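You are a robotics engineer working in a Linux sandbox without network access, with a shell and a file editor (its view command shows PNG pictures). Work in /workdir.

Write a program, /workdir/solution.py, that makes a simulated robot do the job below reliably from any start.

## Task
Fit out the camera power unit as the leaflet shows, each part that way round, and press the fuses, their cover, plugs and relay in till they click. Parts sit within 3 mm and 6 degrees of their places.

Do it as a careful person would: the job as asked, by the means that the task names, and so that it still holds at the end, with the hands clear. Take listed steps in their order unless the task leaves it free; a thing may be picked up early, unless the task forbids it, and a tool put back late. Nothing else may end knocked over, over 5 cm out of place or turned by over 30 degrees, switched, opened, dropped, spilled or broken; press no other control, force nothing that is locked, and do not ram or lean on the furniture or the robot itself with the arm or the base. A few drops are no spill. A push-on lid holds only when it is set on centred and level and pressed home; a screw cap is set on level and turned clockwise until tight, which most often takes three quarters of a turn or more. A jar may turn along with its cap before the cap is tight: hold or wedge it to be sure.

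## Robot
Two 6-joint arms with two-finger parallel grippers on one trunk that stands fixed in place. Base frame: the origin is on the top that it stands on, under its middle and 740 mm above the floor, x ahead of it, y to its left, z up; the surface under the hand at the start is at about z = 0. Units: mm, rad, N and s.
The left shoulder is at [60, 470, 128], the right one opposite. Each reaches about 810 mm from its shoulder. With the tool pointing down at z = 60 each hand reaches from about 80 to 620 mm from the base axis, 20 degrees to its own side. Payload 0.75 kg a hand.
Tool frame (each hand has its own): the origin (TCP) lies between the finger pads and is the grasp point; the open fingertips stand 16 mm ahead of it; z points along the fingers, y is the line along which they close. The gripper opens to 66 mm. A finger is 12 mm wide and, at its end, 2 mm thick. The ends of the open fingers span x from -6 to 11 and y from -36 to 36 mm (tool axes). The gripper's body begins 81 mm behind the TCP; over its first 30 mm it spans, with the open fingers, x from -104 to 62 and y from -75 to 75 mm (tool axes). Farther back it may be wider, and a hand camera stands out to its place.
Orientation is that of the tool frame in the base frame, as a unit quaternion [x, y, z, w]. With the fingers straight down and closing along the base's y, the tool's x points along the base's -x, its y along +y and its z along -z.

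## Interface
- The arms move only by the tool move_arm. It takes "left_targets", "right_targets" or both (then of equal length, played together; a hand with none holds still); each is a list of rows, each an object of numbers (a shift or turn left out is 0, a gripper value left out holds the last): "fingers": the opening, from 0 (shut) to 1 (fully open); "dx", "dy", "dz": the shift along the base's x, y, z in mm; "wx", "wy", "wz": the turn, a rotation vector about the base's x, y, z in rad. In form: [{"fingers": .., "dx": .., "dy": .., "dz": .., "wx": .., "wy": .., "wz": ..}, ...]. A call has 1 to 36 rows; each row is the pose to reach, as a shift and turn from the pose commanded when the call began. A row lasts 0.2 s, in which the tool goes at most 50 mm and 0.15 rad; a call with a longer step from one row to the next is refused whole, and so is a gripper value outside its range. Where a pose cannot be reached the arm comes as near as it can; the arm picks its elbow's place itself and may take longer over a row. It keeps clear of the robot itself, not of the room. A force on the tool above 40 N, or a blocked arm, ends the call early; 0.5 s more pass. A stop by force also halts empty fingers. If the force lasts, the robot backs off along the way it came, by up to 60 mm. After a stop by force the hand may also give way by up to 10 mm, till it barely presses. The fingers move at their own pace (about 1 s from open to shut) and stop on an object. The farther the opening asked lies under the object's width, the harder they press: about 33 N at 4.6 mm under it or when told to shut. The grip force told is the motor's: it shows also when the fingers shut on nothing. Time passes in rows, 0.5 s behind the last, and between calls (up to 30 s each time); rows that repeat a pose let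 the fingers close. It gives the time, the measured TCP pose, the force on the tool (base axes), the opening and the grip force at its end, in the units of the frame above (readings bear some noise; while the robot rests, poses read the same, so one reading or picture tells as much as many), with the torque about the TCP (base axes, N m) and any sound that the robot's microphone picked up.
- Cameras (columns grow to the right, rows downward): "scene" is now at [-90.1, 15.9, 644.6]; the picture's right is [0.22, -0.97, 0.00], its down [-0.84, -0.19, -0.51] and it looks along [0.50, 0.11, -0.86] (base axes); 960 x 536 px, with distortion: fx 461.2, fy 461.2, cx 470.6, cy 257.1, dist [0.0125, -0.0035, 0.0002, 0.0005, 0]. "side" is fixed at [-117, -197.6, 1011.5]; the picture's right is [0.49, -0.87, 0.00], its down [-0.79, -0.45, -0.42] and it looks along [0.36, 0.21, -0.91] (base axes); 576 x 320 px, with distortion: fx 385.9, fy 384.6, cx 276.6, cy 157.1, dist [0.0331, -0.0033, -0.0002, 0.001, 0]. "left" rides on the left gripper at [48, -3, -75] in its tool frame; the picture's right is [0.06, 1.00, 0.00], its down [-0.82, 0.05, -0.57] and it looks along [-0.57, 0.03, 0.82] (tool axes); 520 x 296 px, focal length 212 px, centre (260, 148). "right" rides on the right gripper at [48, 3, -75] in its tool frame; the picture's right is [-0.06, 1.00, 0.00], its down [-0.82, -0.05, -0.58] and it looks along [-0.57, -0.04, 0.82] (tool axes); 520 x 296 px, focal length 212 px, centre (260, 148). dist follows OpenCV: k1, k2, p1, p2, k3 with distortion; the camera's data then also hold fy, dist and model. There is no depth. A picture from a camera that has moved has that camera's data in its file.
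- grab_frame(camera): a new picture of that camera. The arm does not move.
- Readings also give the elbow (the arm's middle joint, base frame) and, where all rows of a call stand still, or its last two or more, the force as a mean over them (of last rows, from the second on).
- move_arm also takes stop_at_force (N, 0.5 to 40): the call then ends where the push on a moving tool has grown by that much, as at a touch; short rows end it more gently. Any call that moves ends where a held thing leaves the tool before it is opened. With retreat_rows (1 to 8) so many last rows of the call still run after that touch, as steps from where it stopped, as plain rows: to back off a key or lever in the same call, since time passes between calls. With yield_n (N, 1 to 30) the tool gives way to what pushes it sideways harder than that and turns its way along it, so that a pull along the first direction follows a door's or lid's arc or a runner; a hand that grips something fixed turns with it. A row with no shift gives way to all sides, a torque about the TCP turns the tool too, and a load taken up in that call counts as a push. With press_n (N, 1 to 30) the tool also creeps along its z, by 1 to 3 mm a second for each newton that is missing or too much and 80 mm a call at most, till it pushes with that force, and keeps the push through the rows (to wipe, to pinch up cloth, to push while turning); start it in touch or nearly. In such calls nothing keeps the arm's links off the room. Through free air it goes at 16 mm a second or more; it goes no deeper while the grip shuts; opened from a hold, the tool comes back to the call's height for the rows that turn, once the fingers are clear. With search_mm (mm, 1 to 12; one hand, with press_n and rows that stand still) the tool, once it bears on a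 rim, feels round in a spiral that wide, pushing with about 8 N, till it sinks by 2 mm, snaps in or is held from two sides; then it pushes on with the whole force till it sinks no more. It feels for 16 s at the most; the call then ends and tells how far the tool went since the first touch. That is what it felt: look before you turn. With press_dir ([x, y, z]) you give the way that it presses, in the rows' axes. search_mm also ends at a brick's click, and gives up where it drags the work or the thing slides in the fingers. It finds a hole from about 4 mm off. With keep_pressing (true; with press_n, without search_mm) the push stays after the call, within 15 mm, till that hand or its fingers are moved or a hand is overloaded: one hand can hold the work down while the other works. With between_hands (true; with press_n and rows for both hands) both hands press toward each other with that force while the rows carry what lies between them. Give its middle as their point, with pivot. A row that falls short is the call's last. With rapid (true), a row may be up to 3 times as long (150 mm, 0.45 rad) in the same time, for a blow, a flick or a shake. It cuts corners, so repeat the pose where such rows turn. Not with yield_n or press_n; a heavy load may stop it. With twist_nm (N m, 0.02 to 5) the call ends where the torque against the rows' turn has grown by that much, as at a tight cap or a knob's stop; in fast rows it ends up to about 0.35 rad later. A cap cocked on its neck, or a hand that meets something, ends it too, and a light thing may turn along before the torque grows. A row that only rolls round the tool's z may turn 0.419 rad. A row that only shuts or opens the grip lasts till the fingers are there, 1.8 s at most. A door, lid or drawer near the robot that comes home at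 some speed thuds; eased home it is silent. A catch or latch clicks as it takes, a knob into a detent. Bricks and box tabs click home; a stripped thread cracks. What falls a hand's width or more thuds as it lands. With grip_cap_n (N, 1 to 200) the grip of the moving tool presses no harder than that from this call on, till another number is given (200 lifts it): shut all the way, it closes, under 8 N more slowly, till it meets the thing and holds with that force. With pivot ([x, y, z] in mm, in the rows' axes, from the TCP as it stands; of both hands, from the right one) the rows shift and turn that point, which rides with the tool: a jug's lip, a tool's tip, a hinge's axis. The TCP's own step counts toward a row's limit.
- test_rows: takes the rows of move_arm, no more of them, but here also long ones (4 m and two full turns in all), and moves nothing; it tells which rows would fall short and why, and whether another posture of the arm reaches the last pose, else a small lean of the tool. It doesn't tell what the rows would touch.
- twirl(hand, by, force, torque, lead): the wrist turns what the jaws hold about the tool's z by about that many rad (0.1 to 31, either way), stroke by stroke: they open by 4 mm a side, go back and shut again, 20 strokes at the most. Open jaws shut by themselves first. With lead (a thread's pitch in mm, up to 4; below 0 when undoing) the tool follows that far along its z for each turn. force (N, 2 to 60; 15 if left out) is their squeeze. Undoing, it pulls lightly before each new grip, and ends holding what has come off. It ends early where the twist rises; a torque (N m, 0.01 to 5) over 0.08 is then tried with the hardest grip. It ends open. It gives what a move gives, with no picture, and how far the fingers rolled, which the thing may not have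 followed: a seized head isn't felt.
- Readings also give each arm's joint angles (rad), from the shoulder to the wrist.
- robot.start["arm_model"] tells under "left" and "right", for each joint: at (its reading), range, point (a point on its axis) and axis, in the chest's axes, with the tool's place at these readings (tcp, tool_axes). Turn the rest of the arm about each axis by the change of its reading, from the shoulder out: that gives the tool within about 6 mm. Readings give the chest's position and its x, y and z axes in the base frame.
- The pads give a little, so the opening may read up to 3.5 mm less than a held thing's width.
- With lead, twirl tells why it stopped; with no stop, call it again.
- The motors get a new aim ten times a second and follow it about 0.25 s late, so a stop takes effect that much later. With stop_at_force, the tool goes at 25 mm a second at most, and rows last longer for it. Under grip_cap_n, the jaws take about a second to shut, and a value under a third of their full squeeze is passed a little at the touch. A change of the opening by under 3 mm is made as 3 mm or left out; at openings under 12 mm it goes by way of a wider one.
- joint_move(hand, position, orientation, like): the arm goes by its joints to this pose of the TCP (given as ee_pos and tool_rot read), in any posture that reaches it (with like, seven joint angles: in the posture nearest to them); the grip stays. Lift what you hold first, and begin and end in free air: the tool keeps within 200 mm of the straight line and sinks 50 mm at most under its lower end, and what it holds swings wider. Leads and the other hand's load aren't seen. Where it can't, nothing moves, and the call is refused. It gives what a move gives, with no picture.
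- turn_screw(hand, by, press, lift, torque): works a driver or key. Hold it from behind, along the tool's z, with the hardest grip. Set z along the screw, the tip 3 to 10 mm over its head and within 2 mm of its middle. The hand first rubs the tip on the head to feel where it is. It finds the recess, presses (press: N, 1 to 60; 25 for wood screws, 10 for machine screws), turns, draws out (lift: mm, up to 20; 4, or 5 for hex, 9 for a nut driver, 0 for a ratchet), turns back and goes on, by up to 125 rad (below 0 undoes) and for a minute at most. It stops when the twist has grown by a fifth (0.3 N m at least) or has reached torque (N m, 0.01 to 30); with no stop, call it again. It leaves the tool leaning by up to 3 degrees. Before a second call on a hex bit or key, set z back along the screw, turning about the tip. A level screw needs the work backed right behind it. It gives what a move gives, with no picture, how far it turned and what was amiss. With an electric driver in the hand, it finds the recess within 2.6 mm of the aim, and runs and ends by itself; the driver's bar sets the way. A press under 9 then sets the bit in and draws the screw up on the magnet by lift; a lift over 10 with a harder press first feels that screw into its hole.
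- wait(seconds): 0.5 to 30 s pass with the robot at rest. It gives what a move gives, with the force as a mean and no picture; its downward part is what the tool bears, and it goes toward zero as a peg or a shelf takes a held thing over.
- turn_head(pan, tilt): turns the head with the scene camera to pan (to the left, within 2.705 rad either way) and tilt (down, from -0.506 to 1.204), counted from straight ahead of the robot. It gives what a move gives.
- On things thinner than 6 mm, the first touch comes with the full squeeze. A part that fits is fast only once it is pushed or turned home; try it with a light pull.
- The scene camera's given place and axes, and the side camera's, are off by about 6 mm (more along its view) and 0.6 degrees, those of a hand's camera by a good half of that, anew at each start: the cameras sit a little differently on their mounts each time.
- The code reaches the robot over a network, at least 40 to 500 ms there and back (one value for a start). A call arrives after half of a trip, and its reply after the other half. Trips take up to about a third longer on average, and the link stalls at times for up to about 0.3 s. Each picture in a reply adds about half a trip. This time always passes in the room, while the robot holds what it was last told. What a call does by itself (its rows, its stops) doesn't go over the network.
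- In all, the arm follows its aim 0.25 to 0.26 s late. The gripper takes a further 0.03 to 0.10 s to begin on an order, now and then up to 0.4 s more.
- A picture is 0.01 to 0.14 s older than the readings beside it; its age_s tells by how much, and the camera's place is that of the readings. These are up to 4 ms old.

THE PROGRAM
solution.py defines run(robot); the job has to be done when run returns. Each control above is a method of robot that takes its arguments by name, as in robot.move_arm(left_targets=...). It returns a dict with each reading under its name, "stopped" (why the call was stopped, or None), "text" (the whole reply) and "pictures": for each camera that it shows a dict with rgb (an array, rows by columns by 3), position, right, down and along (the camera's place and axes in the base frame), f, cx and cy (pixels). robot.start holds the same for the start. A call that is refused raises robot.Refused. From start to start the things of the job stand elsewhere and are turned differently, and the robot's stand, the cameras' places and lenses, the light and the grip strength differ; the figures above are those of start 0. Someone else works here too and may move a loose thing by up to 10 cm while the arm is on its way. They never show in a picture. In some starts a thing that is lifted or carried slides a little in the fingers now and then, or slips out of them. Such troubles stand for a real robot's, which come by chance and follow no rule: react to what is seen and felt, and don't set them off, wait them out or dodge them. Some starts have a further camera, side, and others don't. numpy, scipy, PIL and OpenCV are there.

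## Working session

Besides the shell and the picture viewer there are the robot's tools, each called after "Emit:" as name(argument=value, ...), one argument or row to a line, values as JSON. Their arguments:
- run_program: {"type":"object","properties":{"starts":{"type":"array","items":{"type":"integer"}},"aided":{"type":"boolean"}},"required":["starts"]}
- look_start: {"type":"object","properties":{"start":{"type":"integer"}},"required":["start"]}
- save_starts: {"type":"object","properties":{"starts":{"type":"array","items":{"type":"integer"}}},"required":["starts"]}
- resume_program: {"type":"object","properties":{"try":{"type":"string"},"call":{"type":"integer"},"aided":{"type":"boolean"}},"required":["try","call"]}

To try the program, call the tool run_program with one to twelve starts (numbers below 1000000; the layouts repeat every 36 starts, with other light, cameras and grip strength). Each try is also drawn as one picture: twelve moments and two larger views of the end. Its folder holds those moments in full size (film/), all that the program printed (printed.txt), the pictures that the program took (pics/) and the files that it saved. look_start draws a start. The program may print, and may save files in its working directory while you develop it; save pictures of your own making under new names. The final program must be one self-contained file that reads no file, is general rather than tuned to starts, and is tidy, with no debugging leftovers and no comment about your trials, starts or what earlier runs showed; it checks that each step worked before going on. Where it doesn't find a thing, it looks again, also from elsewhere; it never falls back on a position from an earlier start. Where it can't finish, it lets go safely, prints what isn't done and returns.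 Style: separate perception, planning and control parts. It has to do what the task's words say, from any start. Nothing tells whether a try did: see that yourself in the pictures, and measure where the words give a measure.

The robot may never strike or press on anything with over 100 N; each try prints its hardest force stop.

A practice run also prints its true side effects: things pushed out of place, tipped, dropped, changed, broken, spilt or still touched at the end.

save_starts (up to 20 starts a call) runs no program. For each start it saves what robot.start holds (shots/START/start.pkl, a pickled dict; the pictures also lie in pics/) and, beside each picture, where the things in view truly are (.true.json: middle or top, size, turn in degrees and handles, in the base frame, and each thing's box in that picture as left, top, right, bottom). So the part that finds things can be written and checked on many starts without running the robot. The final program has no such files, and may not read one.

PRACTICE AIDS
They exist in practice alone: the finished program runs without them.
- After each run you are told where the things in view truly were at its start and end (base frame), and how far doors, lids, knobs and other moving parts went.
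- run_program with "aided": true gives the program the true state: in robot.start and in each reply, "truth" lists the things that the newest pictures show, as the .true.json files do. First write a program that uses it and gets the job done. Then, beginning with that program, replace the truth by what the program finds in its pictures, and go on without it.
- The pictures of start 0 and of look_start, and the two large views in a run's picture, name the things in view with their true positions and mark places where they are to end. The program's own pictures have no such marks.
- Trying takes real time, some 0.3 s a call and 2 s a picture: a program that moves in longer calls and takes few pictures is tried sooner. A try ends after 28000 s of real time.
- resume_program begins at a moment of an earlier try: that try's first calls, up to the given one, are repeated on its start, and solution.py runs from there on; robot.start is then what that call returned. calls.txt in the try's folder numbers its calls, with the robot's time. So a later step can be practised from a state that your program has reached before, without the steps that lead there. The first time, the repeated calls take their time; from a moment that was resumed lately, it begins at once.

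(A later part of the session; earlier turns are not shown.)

```bash
cd /workdir && cat src/10_geometry.py src/20_kinematics.py src/30_shapes.py
```

```text
"""Fits out the camera power unit: supply, battery, fuses, fuse cover, plugs and relay.

The file is made of five parts: geometry and models, perception, planning, control, and the job.
Lengths are in mm and angles in rad; a pose is a 4 x 4 matrix, in the base frame unless said otherwise.
"""
from dataclasses import dataclass, field

import cv2
import numpy as np
from scipy.optimize import least_squares
from scipy.spatial.transform import Rotation

cv2.setNumThreads(1)
DEG = np.pi / 180


# ======================================================================================
# Geometry and models
# ======================================================================================

def make_pose(position=(0, 0, 0), rotation=None):
    pose = np.eye(4)
    pose[:3, 3] = position
    if rotation is not None:
        pose[:3, :3] = rotation
    return pose


def shift(x=0.0, y=0.0, z=0.0):
    return make_pose((x, y, z))


def turn(axis, angle):
    """The turn about axis 0, 1 or 2, as a pose."""
    pose, (i, j) = np.eye(4), ((axis + 1) % 3, (axis + 2) % 3)
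    pose[i, i] = pose[j, j] = np.cos(angle)
    pose[j, i] = np.sin(angle)
    pose[i, j] = -pose[j, i]
    return pose


def inverse(pose):
    return make_pose(-pose[:3, :3].T @ pose[:3, 3], pose[:3, :3].T)


def apply(pose, points):
    return np.asarray(points, float) @ pose[:3, :3].T + pose[:3, 3]


def moved(pose, step):
    """The pose after a shift and a turn about its own origin, both in base axes."""
    return make_pose(pose[:3, 3] + step[:3], cv2.Rodrigues(np.array(step[3:], float))[0] @ pose[:3, :3])


def step_between(start, end):
    """The step with which `moved` takes start to end."""
    return np.r_[end[:3, 3] - start[:3, 3], Rotation.from_matrix(end[:3, :3] @ start[:3, :3].T).as_rotvec()]


def heading(vector):
    return np.arctan2(vector[1], vector[0])


def unit(vector):
    return vector / np.maximum(np.linalg.norm(vector, axis=-1, keepdims=True), 1e-9)


def skew(v):
    return np.array([[0, -v[2], v[1]], [v[2], 0, -v[0]], [-v[1], v[0], 0]])


def belief(shifts, turns, axes=np.eye(3)):
    """The information matrix of a pose that is known to these deviations along and about the axes."""
    frame = np.kron(np.eye(2), axes)
    return frame @ np.diag(1 / np.r_[np.ones(3) * shifts, np.ones(3) * turns] ** 2) @ frame.T


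def held_at(information, lever):
    """The information about a pose, given that about a point which lies at this lever from its origin."""
    carry = np.eye(6)
    carry[:3, 3:] = -skew(lever)
    return carry.T @ information @ carry


def eased(rows):
    return (1 - np.cos(np.linspace(0, np.pi, rows + 1)[1:])) / 2


DOWN = turn(1, np.pi)


JOINT_LIMITS = np.array([[-3.05, 3.05], [-1.8, 1.22], [0.035, 3.1], [-3.05, 3.05], [-1.83, 2.19], [-3.05, 3.05]])
UPPER_ARM, FOREARM, HAND = np.array([59.55, 0.0, 300.0]), 300.0, 199.74
FLANGE = turn(1, np.pi / 2)
FULL_GAP = 66.0


class Kinematics:
    """One arm: where its motors say the tool is, and where the tool truly is once the errors are known.

    The errors are six joint offsets, the give of four joints under gravity, a step of the
    tool on the wrist and a step of the arm's foot.
    """

    ERROR_SIZES = np.r_[0.03, 0.03, 0.03, 0.06, 0.05, 0.06, 0.001, 0.002, 0.008, 0.008,
                        0.6, 0.6, 0.8, 0.006, 0.006, 0.006, 1.0, 1.0, 1.0, 0.002, 0.002, 0.002]
    USUAL_ERRORS = np.r_[np.zeros(6), 0.0, -0.002, -0.007, -0.005, np.zeros(12)]

    def __init__(self, side):
        self.sign = -1 if side == "left" else 1
        self.foot = shift(60.0, -470.0 * self.sign, 127.9)
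        along, right = unit(np.array([-0.575, -0.0342 * self.sign, 0.8175])), np.array([-0.06 * self.sign, 0.998, 0.0])
        right = unit(right - along * (right @ along))
        self.read_mount = make_pose((48.0, 2.8 * self.sign, -74.9 + 0.6 * (self.sign > 0)),
                                    np.c_[right, np.cross(along, right), along])
        self.mount = self.read_mount
        self.errors = self.USUAL_ERRORS

    def note_camera(self, tool, place):
        """Takes in how far the camera's given place stands out along its view."""
        out = apply(inverse(tool @ self.read_mount), place)[2]
        self.mount = self.read_mount = self.read_mount @ shift(z=out * (abs(out) > 1))

    def frames(self, q):
        """The poses of the six joints and of the tool."""
        steps = (turn(2, self.sign * q[0]), turn(1, q[1]), shift(*UPPER_ARM) @ turn(1, q[2] - np.pi / 2),
                 shift(FOREARM) @ turn(0, self.sign * q[3]), turn(1, q[4]), turn(0, self.sign * q[5]),
                 shift(HAND) @ FLANGE)
        frames = [self.foot @ steps[0]]
        for step in steps[1:]:
            frames.append(frames[-1] @ step)
        return frames

    def read_pose(self, q):
        return self.frames(q)[-1]

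    def jacobian(self, q):
        frames = np.array(self.frames(q))
        axes = frames[range(6), :3, (2, 1, 1, 0, 1, 0)] * np.array([self.sign, 1, 1, self.sign, 1, self.sign])[:, None]
        return np.c_[np.cross(axes, frames[6, :3, 3] - frames[:6, :3, 3]), axes].T

    def read_joints(self, pose):
        """The joint angles, elbow up and wrist bent down, at which this pose is read; None out of reach."""
        wrist = pose[:3, 3] - HAND * pose[:3, 2] - self.foot[:3, 3]
        reach, upper, crook = np.linalg.norm(wrist), np.linalg.norm(UPPER_ARM), np.arctan2(UPPER_ARM[0], UPPER_ARM[2])
        if not 20 < reach < upper + FOREARM:
            return None
        shoulder = np.arccos(wrist[2] / reach) - crook
        shoulder -= np.arccos((upper ** 2 + reach ** 2 - FOREARM ** 2) / (2 * upper * reach))
        elbow = np.pi + crook - np.arccos((upper ** 2 + FOREARM ** 2 - reach ** 2) / (2 * upper * FOREARM))
        hand = (turn(2, heading(wrist)) @ turn(1, shoulder + elbow - np.pi / 2)).T @ pose @ FLANGE.T
        return np.array([self.sign * heading(wrist), shoulder, elbow, self.sign * np.arctan2(hand[1, 0], -hand[2, 0]),
                         np.arccos(np.clip(hand[0, 0], -1, 1)), self.sign * np.arctan2(hand[0, 1], hand[0, 2])])

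    @staticmethod
    def weight_torques(q):
        """About what gravity puts on each joint, in N m."""
        slope = q[1] + q[2] - np.pi / 2
        to_elbow, to_wrist = 0.3 * np.sin(q[1]) + 0.06 * np.cos(q[1]), 0.3 * np.cos(slope)
        hand = 0.79 * (np.cos(slope) * np.cos(q[4]) - np.sin(slope) * np.cos(q[3]) * np.sin(q[4]))
        roll = -0.79 * np.cos(slope) * np.sin(q[3]) * np.sin(q[4])
        pitch = 0.79 * (np.cos(slope) * np.cos(q[3]) * np.cos(q[4]) - np.sin(slope) * np.sin(q[4]))
        return np.array([0.0, 23.3 * to_elbow + 13.7 * to_wrist + hand, 13.7 * to_wrist + hand, roll, pitch, 0.0])

    def _joint_errors(self, q, errors):
        return errors[:6] + np.r_[0, errors[6:10], 0] * self.weight_torques(q)

    def true_pose(self, q, errors=None):
        errors = self.errors if errors is None else errors
        arm = inverse(self.foot) @ self.read_pose(q + self._joint_errors(q, errors))
        return moved(self.foot, errors[16:]) @ arm @ moved(np.eye(4), errors[10:16])

    def true_joints(self, pose):
        """The joint readings at which the tool truly has this pose; None out of reach."""
        arm = inverse(moved(self.foot, self.errors[16:])) @ pose @ inverse(moved(np.eye(4), self.errors[10:16]))
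        q = self.read_joints(self.foot @ arm)
        if q is None:
            return None
        return q - self._joint_errors(q - self._joint_errors(q, self.errors), self.errors)

    def move_foot(self, change):
        self.errors = np.r_[self.errors[:16], step_between(self.foot, change @ moved(self.foot, self.errors[16:]))]

TABLE, WHITE, STEEL, BLACK = (185, 185, 185), (235, 235, 232), (190, 188, 178), (62, 62, 64)
GREEN, ORANGE, BLUE, RED = (70, 180, 85), (235, 120, 35), (50, 100, 205), (215, 45, 45)
WOOD, BOARD_GREEN, PAPER, GREY = (215, 160, 105), (45, 125, 65), (320, 316, 300), (135, 137, 140)
FUSE_COLOURS = {"purple": (140, 70, 195), "pink": (235, 120, 165), "orange": (235, 140, 50), "red": RED}
OPPONENT = np.array([[0.2, 0.2, 0.2], [0.7, -0.7, 0.0], [0.4, 0.4, -0.8]])


def corners_of(bounds):
    return bounds[np.indices((2, 2, 2)).reshape(3, -1).T, range(3)]


class Shape:
    """A thing as coloured boxes, with points spread along their edges; its upright faces are darker by `shade`."""

    def __init__(self, boxes, spacing=3.0, shade=0.58):
        self.shade = shade
        self.low, self.high, colours = (np.array(column, float) for column in zip(*boxes))
        self.colours = colours @ OPPONENT.T
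        self.bounds = np.array([self.low.min(0), self.high.max(0)])
        self.centre, self.size = self.bounds.mean(0), self.bounds[1] - self.bounds[0]
        self.corners = corners_of(self.bounds)
        points, tangents = [], []
        for low, high in zip(self.low, self.high):
            size = high - low
            for axis in np.flatnonzero(size > 0.8 * spacing):
                spare = min(1.0, size[axis] / 4)
                count = max(1, round((size[axis] - 2) / (spacing * (1 + size[axis] / 40))))
                length, (i, j) = (size[axis] - 2 * spare) / count, ((axis + 1) % 3, (axis + 2) % 3)
                for u in {high[i], low[i] if size[i] > 0.3 else high[i]}:
                    for v in {high[j], low[j] if size[j] > 0.3 else high[j]}:
                        line = np.empty((count, 3))
                        line[:, i], line[:, j], line[:, axis] = u, v, low[axis] + spare + (np.arange(count) + 0.5) * length
                        points.append(line)
                        tangents.append(np.tile(np.eye(3)[axis] * length / 2, (count, 1)))
        self.points, self.tangents = np.vstack(points), np.vstack(tangents)

    def cast(self, origin, rays):
        """For each ray: how far it gets, the box that it meets and the axis of that face."""
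        slopes = (1 / np.where(abs(rays) < 1e-9, 1e-9, rays)).astype("f4").T[:, :, None]
        first = slopes * (self.low - origin).astype("f4").T[:, None]
        second = slopes * (self.high - origin).astype("f4").T[:, None]
        entries = np.minimum(first, second)
        depth = entries.max(0)
        depth[(depth > np.maximum(first, second).min(0)) | (depth < 0)] = np.inf
        each, nearest = np.arange(len(rays)), depth.argmin(1)
        return depth[each, nearest], nearest, entries[:, each, nearest].argmax(0)

    def distances(self, points):
        beyond = np.maximum(self.low - points[:, None], points[:, None] - self.high)
        return (np.linalg.norm(np.maximum(beyond, 0), axis=2) + np.minimum(beyond.max(2), 0)).min(1)


def resting(shape, rotation):
    """The pose of a thing that rests on the table over the origin, turned like this."""
    pose = rotation @ shift(*-shape.centre)
    return shift(z=-apply(pose, shape.corners)[:, 2].min()) @ pose


def box(x, y, size_x, size_y, bottom, top, colour):
    return [((x - size_x / 2, y - size_y / 2, bottom), (x + size_x / 2, y + size_y / 2, top), colour)]


def pocket(x, y, size_x, size_y, wall, bottom, floor, top, colour):
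    boxes = box(x, y, size_x, size_y, bottom, floor, np.multiply(colour, 0.85))
    for side in (-0.5, 0.5):
        boxes += box(x + side * (size_x + wall), y, wall, size_y + 2 * wall, bottom, top, colour)
        boxes += box(x, y + side * (size_y + wall), size_x, wall, bottom, top, colour)
    return boxes


CHANNELS = (91.0, 57.0, 23.0, -11.0)


def chassis_shape():
    board = 10.5
    boxes = pocket(0, 0, 194, 244, 3, 0, 5.6, 18, (222, 220, 210)) + box(-41, 0, 97.6, 229.6, 9, board, BOARD_GREEN)
    boxes += pocket(56.1, 60, 52.7, 99.6, 4.1, 5, 6.3, 16, BLACK) + pocket(56.1, -60, 43.6, 97.4, 4.1, 5, 6.3, 16, BLACK)
    boxes += pocket(-30, -76, 28.7, 28.7, 3.5, board, 13.0, 22.4, BLACK)
    boxes += box(-28, 40, 3, 126, board, 22.6, BLACK) + box(-4, 40, 3, 126, board, 22.6, BLACK)
    boxes += box(-16, 40, 21, 124, board, 12.6, (35, 35, 35))
    ends = [103.0] + [y + side for y in CHANNELS for side in (3.1, -3.1)] + [-23.0]
    for left, right in zip(ends[::2], ends[1::2]):
        boxes += box(-16, (left + right) / 2, 21, left - right, board, 22.6, BLACK)
    for y, colour in zip(CHANNELS, FUSE_COLOURS.values()):
        boxes += box(-42, y, 12.9, 22.9, board, board + 0.1, colour)
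        boxes += pocket(-66, y, 9.8, 15.1, 2.6, board, 12.6, 20.6, (95, 195, 105))
    return Shape(boxes, 3.6)


def stand_shape():
    boxes = box(0, 0, 110, 160, 0, 6, WOOD)
    return Shape(boxes + box(-32, 0, 28, 151, 6, 15, GREY) + box(32, 0, 18, 151, 6, 12.8, GREY))


def fuse_shape(colour):
    boxes = box(0, 0, 5, 19, 6.5, 19, colour) + box(0, 0, 5.1, 3.4, 11.9, 17.5, np.add(colour, WHITE) / 2)
    for side in (-1, 1):
        boxes += box(0, 4.6 * side, 0.8, 5, 0, 6.5, STEEL) + box(0, 7.1 * side, 1.8, 2.3, 19, 19.1, STEEL)
    return Shape(boxes, 2.0)


def plug_shape():
    boxes = box(0, 0, 12, 15.5, 8.3, 22.2, GREEN) + box(0, 0, 9, 13.7, 0, 8.3, GREEN)
    for y in (-3.9, 3.9):
        boxes += box(0, y, 4.6, 5, 22.2, 22.3, (30, 30, 30))
        boxes += box(-4, y, 2.5, 4.6, 22.2, 23, ORANGE) + box(4, y, 2.5, 4.6, 22.2, 23, ORANGE)
    return Shape(boxes, 2.0)


def relay_shape():
    boxes = box(0, 0, 28, 28, 0, 36, BLUE) + box(0, 0, 28.1, 28.1, 12.3, 13.1, (15, 20, 40))
    return Shape(boxes + box(0, 0, 12.6, 12.6, 36, 36.1, WHITE), 2.5)


def supply_shape(fine):
    boxes = box(-7.3, 0, 84, 51.4, 0, 33.4, WHITE) + box(42, 0, 15, 51.4, 0, 15, WHITE) + box(42.5, 0, 12, 42, 15, 25.5, ORANGE)
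    if not fine:
        return Shape(boxes + box(-7.3, 0, 75, 43, 33.4, 33.5, (175, 175, 172)), shade=0.35)
    for row, column in np.ndindex(8, 14):
        boxes += box(-43.3 + 5.32 * column + 2.7 * (row % 2), 19.9 - 5.68 * row, 3.1, 3.1, 33.4, 33.5, (50, 50, 50))
    return Shape(boxes, shade=0.35)


def battery_shape():
    boxes = box(0, 0, 97, 43, 0, 52, BLACK) + box(0, -21.5, 80, 0.2, 10, 42, WHITE)
    for y, colour in ((-12, RED), (12, BLUE)):
        boxes += box(39.5, y, 12.5, 14, 52, 52.2, colour)
    return Shape(boxes)


def cover_shape():
    return Shape(box(0, 0, 133, 34, 0, 28, (104, 122, 138)), shade=0.08)


def leaflet_shape():
    """The sheet with its title and its nine pictures; it stands upright here and faces -x."""
    boxes = box(30, 0, 60, 420, 0, 298, PAPER)
    for y, width, bottom, top, grey in ((45, 286, 276, 294, 150), (126, 77, 198, 238, 90), (-18, 87, 185, 223, 190),
                                        (-115, 85, 185, 227, 160), (128, 80, 110, 155, 190), (-5, 80, 110, 155, 190),
                                        (-138, 80, 110, 155, 190), (148, 95, 10, 73, 190), (-5, 100, 23, 80, 100),
                                        (-136, 82, 12, 81, 110)):
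        boxes += box(0, y, 0.2, width, bottom, top, (grey, grey, grey))
    return Shape(boxes)


CHASSIS, STAND, LEAFLET = chassis_shape(), stand_shape(), leaflet_shape()
LEAFLET_LEAN = turn(1, 27 * DEG)


@dataclass(eq=False)
class Kind:
    """A kind of part. It stands on z = 0 of its own frame, and the first box of its shape is what is gripped.

    Counted from its seat, it first meets the chassis at the height `rim`, sinks to `entry` with no push, and
    may be let go under `catch`. It is spotted by the colour of its marker box, and measured by its fine shape.
    """
    name: str
    shape: Shape
    ways_round: int
    grip_depth: float
    rim: float
    entry: float
    catch: float
    clicks: bool = True
    marker: int = 0
    fine: Shape = None

    def __post_init__(self):
        self.fine = self.fine or self.shape
        self.small, self.thin = self.shape.size.max() < 50, self.shape.size.min() < 8
        self.colour = np.linalg.solve(OPPONENT, self.shape.colours[self.marker])


@dataclass(eq=False)
class Thing:
    shape: Shape
    pose: np.ndarray = None
    doubt: float = 0.0

    @property
    def centre(self):
        return apply(self.pose, self.shape.centre)


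@dataclass(eq=False)
class Part(Thing):
    kind: Kind = None
    seat: np.ndarray = None
    seated: bool = False
    clicked: bool = False
    done: bool = False
    last_seen: np.ndarray = None


def parts_in_order():
    """The leaflet's steps: each part with its seat in the chassis."""
    def part(kind, x, y, z, degrees):
        return Part(kind.shape, kind=kind, seat=shift(x, y, z) @ turn(2, degrees * DEG))

    supply = Kind("supply", supply_shape(False), 1, 18.0, 10.0, 0.0, 3.5, False, 2, supply_shape(True))
    plug = Kind("plug", plug_shape(), 2, 10.5, 7.5, 3.0, 4.6)
    fuses = [Kind(f"{name} fuse", fuse_shape(colour), 2, 7.0, 10.0, 2.0, 2.6) for name, colour in FUSE_COLOURS.items()]
    return [part(supply, 56.1, 60, 6, 90),
            part(Kind("battery", battery_shape(), 1, 22.0, 10.0, 0.0, 3.5, False), 56.1, -60, 6, -90),
            *(part(fuse, -16, y, 12.6, 90) for fuse, y in zip(fuses, CHANNELS)),
            part(Kind("fuse cover", cover_shape(), 2, 14.0, 12.1, 3.0, 6.2), -16, 40, 10.5, 90),
            *(part(plug, -66, y, 12.6, 0) for y in CHANNELS),
            part(Kind("relay", relay_shape(), 4, 18.0, 9.4, 3.0, 5.2), -30, -76, 13.0, 0)]


def fixtures():
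    """The robot's post and the feet of its arms."""
    post = Shape(box(0, 0, 94, 56, 0, 45, BLACK) + box(0, 0, 56, 94, 0, 45, BLACK) + box(0, 0, 78, 78, 0, 60, BLACK)
                 + box(0, 0, 56, 56, 60, 110, BLACK) + box(-18, 0, 76, 44, 110, 200, BLACK) + box(-55, 0, 90, 44, 200, 340, BLACK))
    foot = Shape(box(0, 0, 205, 100, 0, 22, BLACK) + box(0, 0, 100, 205, 0, 22, BLACK) + box(0, 0, 160, 160, 0, 22, BLACK)
                 + box(-30, 0, 180, 110, 22, 85, BLACK))
    return [Thing(post, np.eye(4), 3.0), Thing(foot, shift(60, 470), 3.0), Thing(foot, shift(60, -470), 3.0)]
```

```bash
cd /workdir && cat src/40_vision.py src/42_hand.py src/44_parts.py
```

```text
# ======================================================================================
# Perception
# ======================================================================================

class Picture:
    """A picture without distortion, as brightness and two colour differences that are zero on the table."""

    def __init__(self, colours, focal, centre, pose, hidden=None):
        self.colours, self.focal, self.centre, self.pose = colours, focal, centre, pose
        self.hidden = np.zeros(colours.shape[:2], bool) if hidden is None else hidden

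    @classmethod
    def develop(cls, shot):
        rgb, centre = np.asarray(shot["rgb"], "f4"), np.array([shot["cx"], shot["cy"]]) - 0.5
        if shot.get("dist") is not None:
            lens = np.array([[shot["f"], 0, centre[0]], [0, shot.get("fy", shot["f"]), centre[1]], [0, 0, 1]])
            pinhole = np.array([[shot["f"], 0, centre[0]], [0, shot["f"], centre[1]], [0, 0, 1]])
            rgb = cv2.undistort(rgb, lens, np.array(shot["dist"], float), None, pinhole)
        pixels = rgb[::3, ::3].reshape(-1, 3)
        grey = (pixels.min(1) > 0.72 * pixels.max(1)) & (pixels.min(1) > 90) & (pixels.max(1) < 252)
        if grey.sum() > 200:
            pixels = pixels[grey]
            pixels = pixels[pixels.sum(1) >= np.median(pixels.sum(1))]
            tint = np.median(pixels / pixels.mean(1, keepdims=True), axis=0)
            rgb = np.minimum(rgb / tint, 255 / tint.max())
        axes = Rotation.from_matrix(np.c_[shot["right"], shot["down"], shot["along"]]).as_matrix()
        return cls((rgb @ OPPONENT.T).astype("f4"), shot["f"], centre, make_pose(shot["position"], axes))

    def project(self, points):
        """The pixels and depths of points."""
        local = (np.asarray(points, float) - self.pose[:3, 3]) @ self.pose[:3, :3]
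        return local[..., :2] / np.maximum(local[..., 2:], 1) * self.focal + self.centre, local[..., 2]

    def rays(self, pixels):
        slopes = (np.asarray(pixels, float) - self.centre) / self.focal
        return slopes @ self.pose[:3, :2].T + self.pose[:3, 2]

    def point_at(self, pixels, height):
        """Where the rays of these pixels come down to a height."""
        rays = self.rays(pixels)
        return self.pose[:3, 3] + rays * (height - self.pose[2, 3]) / np.minimum(rays[..., 2:], -1e-3)

    def shows(self, points, margin=3):
        pixels, depth = self.project(points)
        limit = np.array(self.hidden.shape[::-1]) - 1
        inside = (depth > 20) & np.all((pixels >= margin) & (pixels <= limit - margin), axis=-1)
        pixels = np.clip(np.round(pixels), 0, limit).astype(int)
        return inside & ~self.hidden[pixels[..., 1], pixels[..., 0]]

    def sample(self, pixels, image=None):
        image = self.colours if image is None else image
        if not len(pixels):
            return np.zeros(pixels.shape[:-1] + image.shape[2:])
        values = cv2.remap(image, pixels.reshape(len(pixels), -1, 2).astype("f4"), None, cv2.INTER_LINEAR,
                           borderMode=cv2.BORDER_REPLICATE)
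        return values.reshape(pixels.shape[:-1] + image.shape[2:])

    def crop(self, pixel, half, zoom):
        """The square of 2 * half + 1 pixels round a pixel, after zooming; what is hidden looks like table."""
        offsets = np.arange(-half, half + 1) / zoom
        grid = pixel + np.stack(np.meshgrid(offsets, offsets), -1)
        source = cv2.GaussianBlur(self.colours, (0, 0), 0.45 / zoom) if zoom < 0.8 else self.colours
        colours = self.sample(grid, source)
        hidden = self.sample(grid, np.pad(self.hidden[1:-1, 1:-1], 1, constant_values=True).astype("f4")) > 0.5
        if not hidden.all():
            colours[hidden] = np.percentile(colours[~hidden, 0], 60), 0, 0
        return Picture(colours, self.focal * zoom, (self.centre - pixel) * zoom + half, self.pose, hidden)

    def mask_of(self, things, margin=3):
        """The pixels that the things fill; a thing of few boxes goes by each box, any other by its bounds."""
        mask = np.zeros(self.hidden.shape, "u1")
        for thing in things:
            shape = thing.shape
            for bounds in np.stack([shape.low, shape.high], 1) if len(shape.low) < 7 else [shape.bounds]:
                pixels, depth = self.project(apply(thing.pose, corners_of(bounds)))
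                if depth.min() > 5:
                    cv2.fillConvexPoly(mask, cv2.convexHull(np.round(pixels).astype("i4")), 1)
        return cv2.dilate(mask, np.ones((2 * margin + 1,) * 2)) > 0

    def without(self, things):
        """The same picture with these things hidden."""
        return Picture(self.colours, self.focal, self.centre, self.pose, self.hidden | self.mask_of(things))

    def render(self, shape, pose, pixels):
        """The depths and colours that a thing on the table would give these pixels."""
        depth, hit, face = shape.cast(apply(inverse(pose), self.pose[:3, 3]), self.rays(pixels) @ pose[:3, :3])
        colours = shape.colours[hit] * (1 - shape.shade * (1 - abs(pose[2, face])))[:, None]
        colours[np.isinf(depth)] = OPPONENT @ TABLE
        return depth, colours

    def slopes(self, pose, points, normals):
        """How far the points' pixels go along the normals, for each part of a step of the thing's pose."""
        pixels, depth = self.project(points)
        sideways = np.c_[normals * self.focal, -np.sum(normals * (pixels - self.centre), 1)] / depth[:, None]
        sideways = sideways @ self.pose[:3, :3].T
        return np.c_[sideways, np.cross(points - pose[:3, 3], sideways)]


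def match_looks(picture, shape, poses, reach, width=44):
    """Draws the thing at each pose and slides it by up to reach over the picture; gives (likeness, pose) for each."""
    pixel, depth = picture.project(np.mean([apply(pose, shape.centre) for pose in poses], axis=0))
    scale = picture.focal / max(depth, 50)
    zoom = min(2.0, width / (np.linalg.norm(shape.size) * scale))
    slide = int(reach * scale * zoom) + 2
    view = picture.crop(pixel, width + slide, zoom)
    found = []
    for pose in poses:
        corners = view.project(apply(pose, shape.corners))[0]
        low = np.clip(corners.min(0) - 3, slide, 2 * width + slide - 4).astype(int)
        high = np.clip(corners.max(0) + 5, low + 4, 2 * width + slide + 1).astype(int)
        grid = np.stack(np.meshgrid(np.arange(low[0], high[0]), np.arange(low[1], high[1])), -1)
        depth, colours = view.render(shape, pose, grid.reshape(-1, 2))
        drawing = cv2.GaussianBlur(colours.reshape(grid.shape[:2] + (3,)).astype("f4"), (0, 0), 0.6 * max(1, zoom))
        outline = cv2.dilate(np.isfinite(depth).reshape(grid.shape[:2]).astype("f4"), np.ones((7, 7)))
        window = view.colours[low[1] - slide:high[1] + slide, low[0] - slide:high[0] + slide]
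        scores = cv2.matchTemplate(window, drawing, cv2.TM_CCOEFF_NORMED, mask=outline)
        _, score, _, best = cv2.minMaxLoc(np.nan_to_num(scores, nan=-1, posinf=-1, neginf=-1))
        centre = apply(pose, shape.centre)
        pixel, depth = view.project(centre)
        ray = view.rays(pixel + best - slide)
        level = ray[2] < -0.35 * np.linalg.norm(ray)
        there = view.point_at(pixel + best - slide, centre[2]) if level else view.pose[:3, 3] + ray * depth
        found.append((score, shift(*(there - centre)) @ pose))
    return found


@dataclass
class Edges:
    """Points of a thing's edges in one picture, the way across each, and the change of colour that way."""
    points: np.ndarray
    normals: np.ndarray
    tangents: np.ndarray
    contrasts: np.ndarray

    def only(self, chosen):
        return Edges(self.points[chosen], self.normals[chosen], self.tangents[chosen], self.contrasts[chosen])


def visible_edges(picture, shape, pose):
    """The edge points that the picture can show, with their pixels and what the drawing has across each."""
    points = apply(pose, shape.points)
    keep = np.flatnonzero(picture.shows(points))
    pixels, depth = picture.project(points[keep])
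    tangents = picture.project(points[keep] + shape.tangents[keep] @ pose[:3, :3].T)[0] - pixels
    front = (picture.render(shape, pose, pixels)[0] > depth - 0.5) & (np.linalg.norm(tangents, axis=1) > 0.4)
    pixels, tangents = pixels[front], tangents[front]
    normals = unit(tangents[:, ::-1] * [1, -1])
    drawn = [picture.render(shape, pose, pixels + normals * gap) for gap in (-1.8, -0.25, 0.25, 1.8)]
    return Edges(shape.points[keep[front]], normals, tangents, drawn[2][1] - drawn[1][1]), pixels, *zip(*drawn)


def lone(colours):
    """Where the drawing has a clear edge with no other close beside it."""
    before, contrast, after = np.linalg.norm(np.diff(colours, axis=0), axis=2)
    return (contrast > 9) & (np.maximum(before, after) < 0.35 * contrast)


def drawn_edges(picture, shape, pose):
    """The edges with the contrasts that the thing has on the table."""
    edges, _, _, colours = visible_edges(picture, shape, pose)
    return edges.only(lone(colours))


def edges_in_clutter(picture, shape, pose):
    """The edges with the contrasts that the thing has against what the picture shows behind it."""
    edges, pixels, depths, colours = visible_edges(picture, shape, pose)
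    for depth, colour, gap in zip(depths, colours, (-3, -3, 3, 3)):
        colour[np.isinf(depth)] = picture.sample(pixels + edges.normals * gap)[np.isinf(depth)]
    edges.contrasts = colours[2] - colours[1]
    return edges.only(lone(colours))


def edges_as_seen(picture, shape, pose):
    """All edges, each with the contrast that the picture has there: glare and bare metal turn any other round."""
    edges, pixels, depths, colours = visible_edges(picture, shape, pose)
    for depth, colour in zip(depths, colours):
        colour[np.isinf(depth)] = 300, 0, 0
    edges.contrasts = picture.sample(pixels + 1.2 * edges.normals) - picture.sample(pixels - 1.2 * edges.normals)
    return edges.only(lone(colours))


def find_edges(picture, pixels, edges, reach):
    """Looks across each expected edge: where the picture's own edge is, and how strong."""
    offsets = np.arange(-reach - 1.5, reach + 1.51, 0.5)
    across = offsets[:, None, None] * edges.normals[:, None, None]
    along = np.linspace(-0.9, 0.9, 5)[:, None] * edges.tangents[:, None, None]
    profile = np.einsum("noac,nc->no", picture.sample(pixels[:, None, None] + across + along), unit(edges.contrasts)) / 5
    rise = (profile[:, 4:] - profile[:, :-4] + profile[:, 3:-1] - profile[:, 1:-3]) / 3
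    peaks = (rise[:, 1:-1] > rise[:, :-2]) & (rise[:, 1:-1] >= rise[:, 2:])
    enough = 0.5 * np.linalg.norm(edges.contrasts, axis=1, keepdims=True)
    scores = np.where(peaks, np.minimum(rise[:, 1:-1], enough) * np.exp(-1.4 * (offsets[3:-3] / reach) ** 2), -1)
    each, best = np.arange(len(pixels)), scores.argmax(1)
    before, peak, after = (rise[each, best + i] for i in range(3))
    offset = offsets[3:-3][best] + np.clip(0.25 * (before - after) / np.minimum(before - 2 * peak + after, -1e-6), -0.5, 0.5)
    return pixels + edges.normals * offset[:, None], np.where(scores.max(1) > 0, peak, 0)


@dataclass
class Fit:
    pose: np.ndarray
    information: np.ndarray = field(default_factory=lambda: np.zeros((6, 6)))
    share: float = 0.0
    count: int = 0


def fit_edges(pictures, shape, pose, prior, reaches=(4, 3, 2, 2), expect=drawn_edges, anchor=None):
    """Moves the thing till its edges lie on those of the pictures; share tells how many of them then do."""
    start, fit = pose if anchor is None else anchor, Fit(pose)
    for reach in reaches:
        seen = []
        for picture in pictures:
            edges = expect(picture, shape, pose)
            if len(edges.points):
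                seen.append((picture, edges, *find_edges(picture, picture.project(apply(pose, edges.points))[0], edges, reach)))
        if not seen:
            return Fit(pose)
        strength = np.concatenate([entry[3] for entry in seen])
        for _ in range(4):
            misses, slopes = [], []
            for picture, edges, pixels, _ in seen:
                points = apply(pose, edges.points)
                misses.append(np.sum((pixels - picture.project(points)[0]) * edges.normals, 1))
                slopes.append(picture.slopes(pose, points, edges.normals))
            misses, slopes = np.concatenate(misses), np.vstack(slopes)
            weights = 4 * strength ** 2 / (strength ** 2 + 36) / (1 + (misses / (0.35 * reach)) ** 2) ** 2
            information = slopes.T @ (slopes * weights[:, None])
            pose = moved(pose, np.linalg.solve(information + prior,
                                               slopes.T @ (weights * misses) - prior @ step_between(start, pose)))
        agree = (abs(misses) < 0.8) & (strength > 3)
        fit = Fit(pose, information, float(agree.mean()), int(agree.sum()))
    return fit


def slide_edges(picture, shape, pose, reach, rolls=(0.0,)):
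    """The pose after the slide and roll of the whole picture, by up to reach pixels, that suits the edges best."""
    edges = drawn_edges(picture, shape, pose)
    if len(edges.points) < 10:
        return pose
    pixels, depth = picture.project(apply(pose, edges.points))
    smooth, steps = cv2.GaussianBlur(picture.colours, (0, 0), 1.8), np.arange(-reach, reach + 1, 3.0)
    slides, enough = np.stack(np.meshgrid(steps, steps), -1).reshape(-1, 2), 0.3 * np.linalg.norm(edges.contrasts, axis=1) + 7
    options = []
    for roll in rolls:
        rolled = picture.centre + (pixels - picture.centre) @ turn(2, roll)[:2, :2].T
        ahead, behind = (picture.sample((rolled + gap * edges.normals)[:, None] + slides, smooth) for gap in (2, -2))
        scores = np.tanh(np.einsum("nsc,nc->ns", ahead - behind, unit(edges.contrasts)) / enough[:, None]).sum(0)
        options.append((scores.max(), roll, *slides[scores.argmax()]))
    _, roll, right, down = max(options)
    step = shift(*np.multiply((right, down), np.median(depth) / picture.focal)) @ turn(2, roll)
    return picture.pose @ step @ inverse(picture.pose) @ pose



def edge_evidence(picture, shape, pose):
    """For each of the thing's edge points, how clearly the picture has an edge that runs that way there: -1 to 1."""
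    edges = edges_as_seen(picture, shape, pose)
    along = unit(edges.tangents)[:, None]
    pixels = picture.project(apply(pose, edges.points))[0][:, None] + np.array([[-0.7], [0.0], [0.7]]) * edges.tangents[:, None]
    across, beside = (np.sum((picture.sample(pixels + 0.8 * way) - picture.sample(pixels - 0.8 * way)) ** 2, axis=2).mean(1)
                      for way in (edges.normals[:, None], along))
    return (across - beside) / (across + beside + 60)

FINGER_OUTLINE = np.array([[-18.0, 4.6, -30.0], [-1.4, -0.05, 15.0], [8.6, 0.2, 15.8], [15.3, 17.6, -20.0]])
FINGER_BULK = (np.array([[-27.0, 7.0, -55.0], [18.0, 24.0, -36.0], [22.0, 5.0, -36.0], [20.0, 30.0, -55.0]]),
               np.array([[x, y, z] for x, z in ((23.0, -38.0), (30.0, -52.0), (-27.0, -55.0), (10.0, -70.0)) for y in (7, 36)]))


def both_fingers(points, gap):
    return [(points + [0, gap / 2, 0]) * [1, side, 1] for side in (-1, 1)]


def finger_edges(picture, gap, pose):
    points, tangents, sides = [], [], []
    for side, outline in zip((-1, 1), both_fingers(FINGER_OUTLINE, gap)):
        for start, end, shares in zip(outline, outline[1:], (np.linspace(0.1, 0.93, 14), np.linspace(0.25, 0.75, 6),
                                                              np.linspace(0.06, 0.9, 14))):
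            points += [start + (end - start) * share for share in shares]
            tangents += [unit(end - start)] * len(shares)
            sides += [side] * len(shares)
    points = np.array(points)
    tangents = picture.project(apply(pose, points + tangents))[0] - picture.project(apply(pose, points))[0]
    normals = unit(tangents[:, ::-1] * [1, -1]) * np.array(sides)[:, None]
    return Edges(points, normals, tangents, np.tile([90.0, 0, 0], (len(points), 1)))


def find_mount(pictures, gap, read_mount):
    """Where the camera sits on the tool, from the open fingers, which stand still while all else blurs away."""
    still = Picture(np.mean([picture.colours for picture in pictures], axis=0), pictures[0].focal, pictures[0].centre, read_mount)
    steps = np.mgrid[-14:15, -10:11, -12:13:3].reshape(3, -1).T @ read_mount[:3, :3].T
    edges = finger_edges(still, gap, np.eye(4))
    pixels = still.project(edges.points + steps[:, None])[0]
    rise = still.sample(pixels + 3 * edges.normals)[..., 0] - still.sample(pixels - 3 * edges.normals)[..., 0]
    start = shift(*steps[np.tanh(rise / 25).sum(1).argmax()])
    fit = fit_edges([still], gap, start, belief(6, 0.006), (8, 5, 3, 3), expect=finger_edges)
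    return inverse(fit.pose) @ read_mount if fit.share > 0.6 else read_mount


def finger_mask(picture, mount, gap):
    mask = np.zeros(picture.hidden.shape, "u1")
    own = Picture(picture.colours, picture.focal, picture.centre, mount)
    for piece in (np.r_[FINGER_OUTLINE, FINGER_BULK[0]], FINGER_BULK[1]):
        for points in both_fingers(piece, gap):
            cv2.fillConvexPoly(mask, cv2.convexHull(np.round(own.project(points)[0]).astype("i4")), 1)
    return cv2.dilate(mask, np.ones((5, 5))) > 0


def solve_errors(kinematics, sightings, chassis):
    """The arm's errors and the chassis' pose that explain (joints, chassis from the camera, its spread) best."""
    def misses(unknown):
        errors, place = kinematics.USUAL_ERRORS + unknown[3:] * kinematics.ERROR_SIZES, place_of(unknown)
        return np.array([weigh @ step_between(place, kinematics.true_pose(q, errors) @ kinematics.mount @ seen)
                         for q, seen, weigh in sightings])

    def place_of(unknown):
        return moved(chassis, np.r_[unknown[:2] * 12, 0, 0, 0, unknown[2] * 0.03])

    def robust(unknown):
        each = misses(unknown)
        sizes = np.sum(each ** 2, axis=1, keepdims=True) + 1e-9
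        return np.r_[(each * np.sqrt(20 * np.log1p(sizes / 20) / sizes)).ravel(), unknown]

    start = np.r_[np.zeros(3), (kinematics.errors - kinematics.USUAL_ERRORS) / kinematics.ERROR_SIZES]
    start = least_squares(lambda unknown: np.r_[misses(unknown).ravel(), unknown], start, method="lm", max_nfev=80).x
    best = least_squares(robust, start, method="lm", max_nfev=160).x
    return kinematics.USUAL_ERRORS + best[3:] * kinematics.ERROR_SIZES, place_of(best), np.linalg.norm(misses(best), axis=1)


def sighting(picture, fit):
    """The chassis from the camera, and the weights of a miss: the fit's own spread and that of the arm."""
    lever = np.eye(6)
    lever[:3, 3:] = -skew(fit.pose[:3, 3] - picture.pose[:3, 3])
    spread = 3 * np.linalg.inv(fit.information + belief(30, 0.2)) + lever @ np.linalg.inv(belief(0.3, 0.0015)) @ lever.T
    return inverse(picture.pose) @ fit.pose, np.linalg.cholesky(np.linalg.inv(spread)).T


def calibrate(kinematics, shots, gap, chassis, covering):
    """Finds the camera's mount and the arm's errors from (joints, picture) pairs; gives the chassis' pose or None."""
    kinematics.mount = find_mount([picture for _, picture in shots], gap, kinematics.read_mount)
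    kept = []
    for reach, rolls in ((42, np.linspace(-0.12, 0.12, 9)), (9, (0.0,)), (0, (0.0,))):
        sightings = []
        for q, picture in shots:
            picture.pose = kinematics.true_pose(q) @ kinematics.mount
            picture.hidden = finger_mask(picture, kinematics.mount, gap) | picture.mask_of(covering, 3 + reach // 6)
            start = slide_edges(picture, CHASSIS, chassis, reach, rolls)
            fit = fit_edges([picture], CHASSIS, start, belief(15, 0.08), (9, 6, 4, 3, 2, 2) if reach > 9 else (4, 3, 2, 2))
            if fit.share > 0.6 and fit.count > 80:
                sightings.append((q, *sighting(picture, fit)))
        if not sightings:
            return None
        kinematics.errors, chassis, misses = solve_errors(kinematics, sightings, chassis)
        kept = misses[misses < 6]
        trace("calibration", reach, misses.round(1))  #dev
        if len(kept) == len(shots):
            break
    return chassis if len(kept) >= max(3, 0.65 * len(shots)) else None



def resting_poses(kind, degrees, every_way=True):
    """Poses over the origin in which a part may rest, so many degrees apart."""
    sides = [(turn(1, np.pi / 2), 360)] if kind.small else [(np.eye(4), 360 // kind.ways_round)]
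    if every_way and kind.small and not kind.thin:
        sides += [(np.eye(4), 360 // kind.ways_round), (DOWN, 360 // kind.ways_round)]
        sides += [(turn(0, np.pi / 2), 360)] * (kind.ways_round < 4)
    return [resting(kind.shape, turn(2, yaw * DEG) @ side) for side, span in sides for yaw in range(0, span, degrees)]


def crossing(pictures, points):
    """Where the cameras' lines of sight to these points come closest to each other."""
    normal, wanted = np.eye(3) * 1e-3, np.mean(points, axis=0) * 1e-3
    for picture, point in zip(pictures, points):
        ray = unit(point - picture.pose[:3, 3])
        normal, wanted = normal + np.eye(3) - np.outer(ray, ray), wanted + point - ray * (ray @ point)
    return np.linalg.solve(normal, wanted)


def likeness(picture, shape, pose):
    """How well the fine detail round a thing agrees with its drawing, from -1 to 1."""
    pixel, depth = picture.project(apply(pose, shape.centre))
    span = np.linalg.norm(shape.size) * picture.focal / max(depth, 50)
    zoom = min(2.0, 110 / span)
    view = picture.crop(pixel, int(0.6 * span * zoom) + 6, zoom)
    size = len(view.hidden)
    depth, drawing = view.render(shape, pose, np.indices((size, size))[::-1].reshape(2, -1).T)
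    mask = (cv2.dilate(np.isfinite(depth).reshape(size, size).astype("u1"), np.ones((7, 7))) > 0)
    mask &= cv2.dilate(view.hidden.astype("u1"), np.ones((5, 5))) == 0
    drawing = cv2.GaussianBlur(drawing.reshape(size, size, 3).astype("f4"), (0, 0), 0.6 * max(1, zoom))
    seen, drawn = (np.tanh((image - cv2.GaussianBlur(image, (0, 0), 3.5))[mask] / 14).ravel() for image in (view.colours, drawing))
    return float(seen @ drawn / (np.linalg.norm(seen) * np.linalg.norm(drawn) + 1e-6))


def recognise(pictures, kind, point, reach):
    """Finds a part near a point in pictures from several sides.

    Gives its likeness, its lead over the best pose that would be fitted another way round, and the fit.
    """
    shape, guesses = kind.shape, resting_poses(kind, 15 if kind.small else 8)
    guesses = [shift(point[0], point[1], max(0.0, point[2] - apply(guesses[0], shape.centre)[2])) @ guess for guess in guesses]
    matches = list(zip(*(match_looks(picture, shape, guesses, reach) for picture in pictures)))
    starts = []
    for match in sorted(matches, key=lambda match: -sum(score for score, _ in match)):
        centres = [apply(pose, shape.centre) for _, pose in match]
        pose = shift(*(crossing(pictures, centres) - centres[0])) @ match[0][1]
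        if all(np.linalg.norm(step_between(other, pose)[3:]) > 0.5 for other in starts):
            starts.append(pose)
        if len(starts) == 4:
            break

    def judge(start):
        fit = fit_edges(pictures, shape, start, belief(5, [0.12, 0.12, 0.2] if kind.small else [0.01, 0.01, 0.1]), (5, 4, 3, 2, 2))
        return np.mean([likeness(picture, shape, fit.pose) for picture in pictures]), fit

    options = [judge(start) for start in starts]
    best, body = max(options, key=lambda option: option[0])[1].pose, shift(*(shape.low[0] + shape.high[0]) / 2)
    options.append(judge(best @ body @ turn(int(abs(best[2, :3]).argmax()), np.pi) @ inverse(body)))
    score, fit = max(options, key=lambda option: option[0])
    alike = [fit.pose @ turn(2, 2 * np.pi * way / kind.ways_round) for way in range(kind.ways_round)]
    rivals = [other for other, rival in options if min(np.linalg.norm(step_between(pose, rival.pose)[3:]) for pose in alike) > 0.5]
    return score, score - max(rivals, default=0.0), fit


def fit_closely(picture, shape, pose, shifts, turns, axes=np.eye(3)):
    """A fit of a part in front of other things, near a pose whose body is known to these deviations."""
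    prior = held_at(belief(shifts, turns, axes), pose[:3, :3] @ (shape.low[0] + shape.high[0]) / 2)
    fit = fit_edges([picture], shape, pose, prior, (5, 4, 3, 2), edges_in_clutter)
    return fit_edges([picture], shape, fit.pose, prior, (2, 2), edges_as_seen, pose)


def evidence(picture, shape, pose):
    """How clearly the picture has the thing's edges at this pose, from -1 to 1."""
    each = edge_evidence(picture, shape, pose)
    return float(each.sum() / (len(each) + 5))


def fit_held(picture, tool, shape, held, doubt, slides):
    """How clearly a held part shows, and where: it lies flat on the pads, and may have made any of these slides."""
    def attempt(slide, doubt, swing):
        start = shift(*slide) @ tool @ inverse(held)
        pose = fit_closely(picture, shape, start, [doubt, 0.4, doubt], [0.01, swing, 0.01], tool[:3, :3]).pose
        drift = np.linalg.norm(apply(pose, shape.centre) - apply(start, shape.centre))
        return evidence(picture, shape, pose) - 0.1 * max(0.0, drift - 1.5), pose

    still = attempt(np.zeros(3), doubt, 0.02)
    if still[0] >= 0.4:
        return still
    slid = max((attempt(slide, 1.0, 0.05) for slide in slides), key=lambda fit: fit[0])
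    return slid if slid[0] > still[0] + 0.18 else still
```

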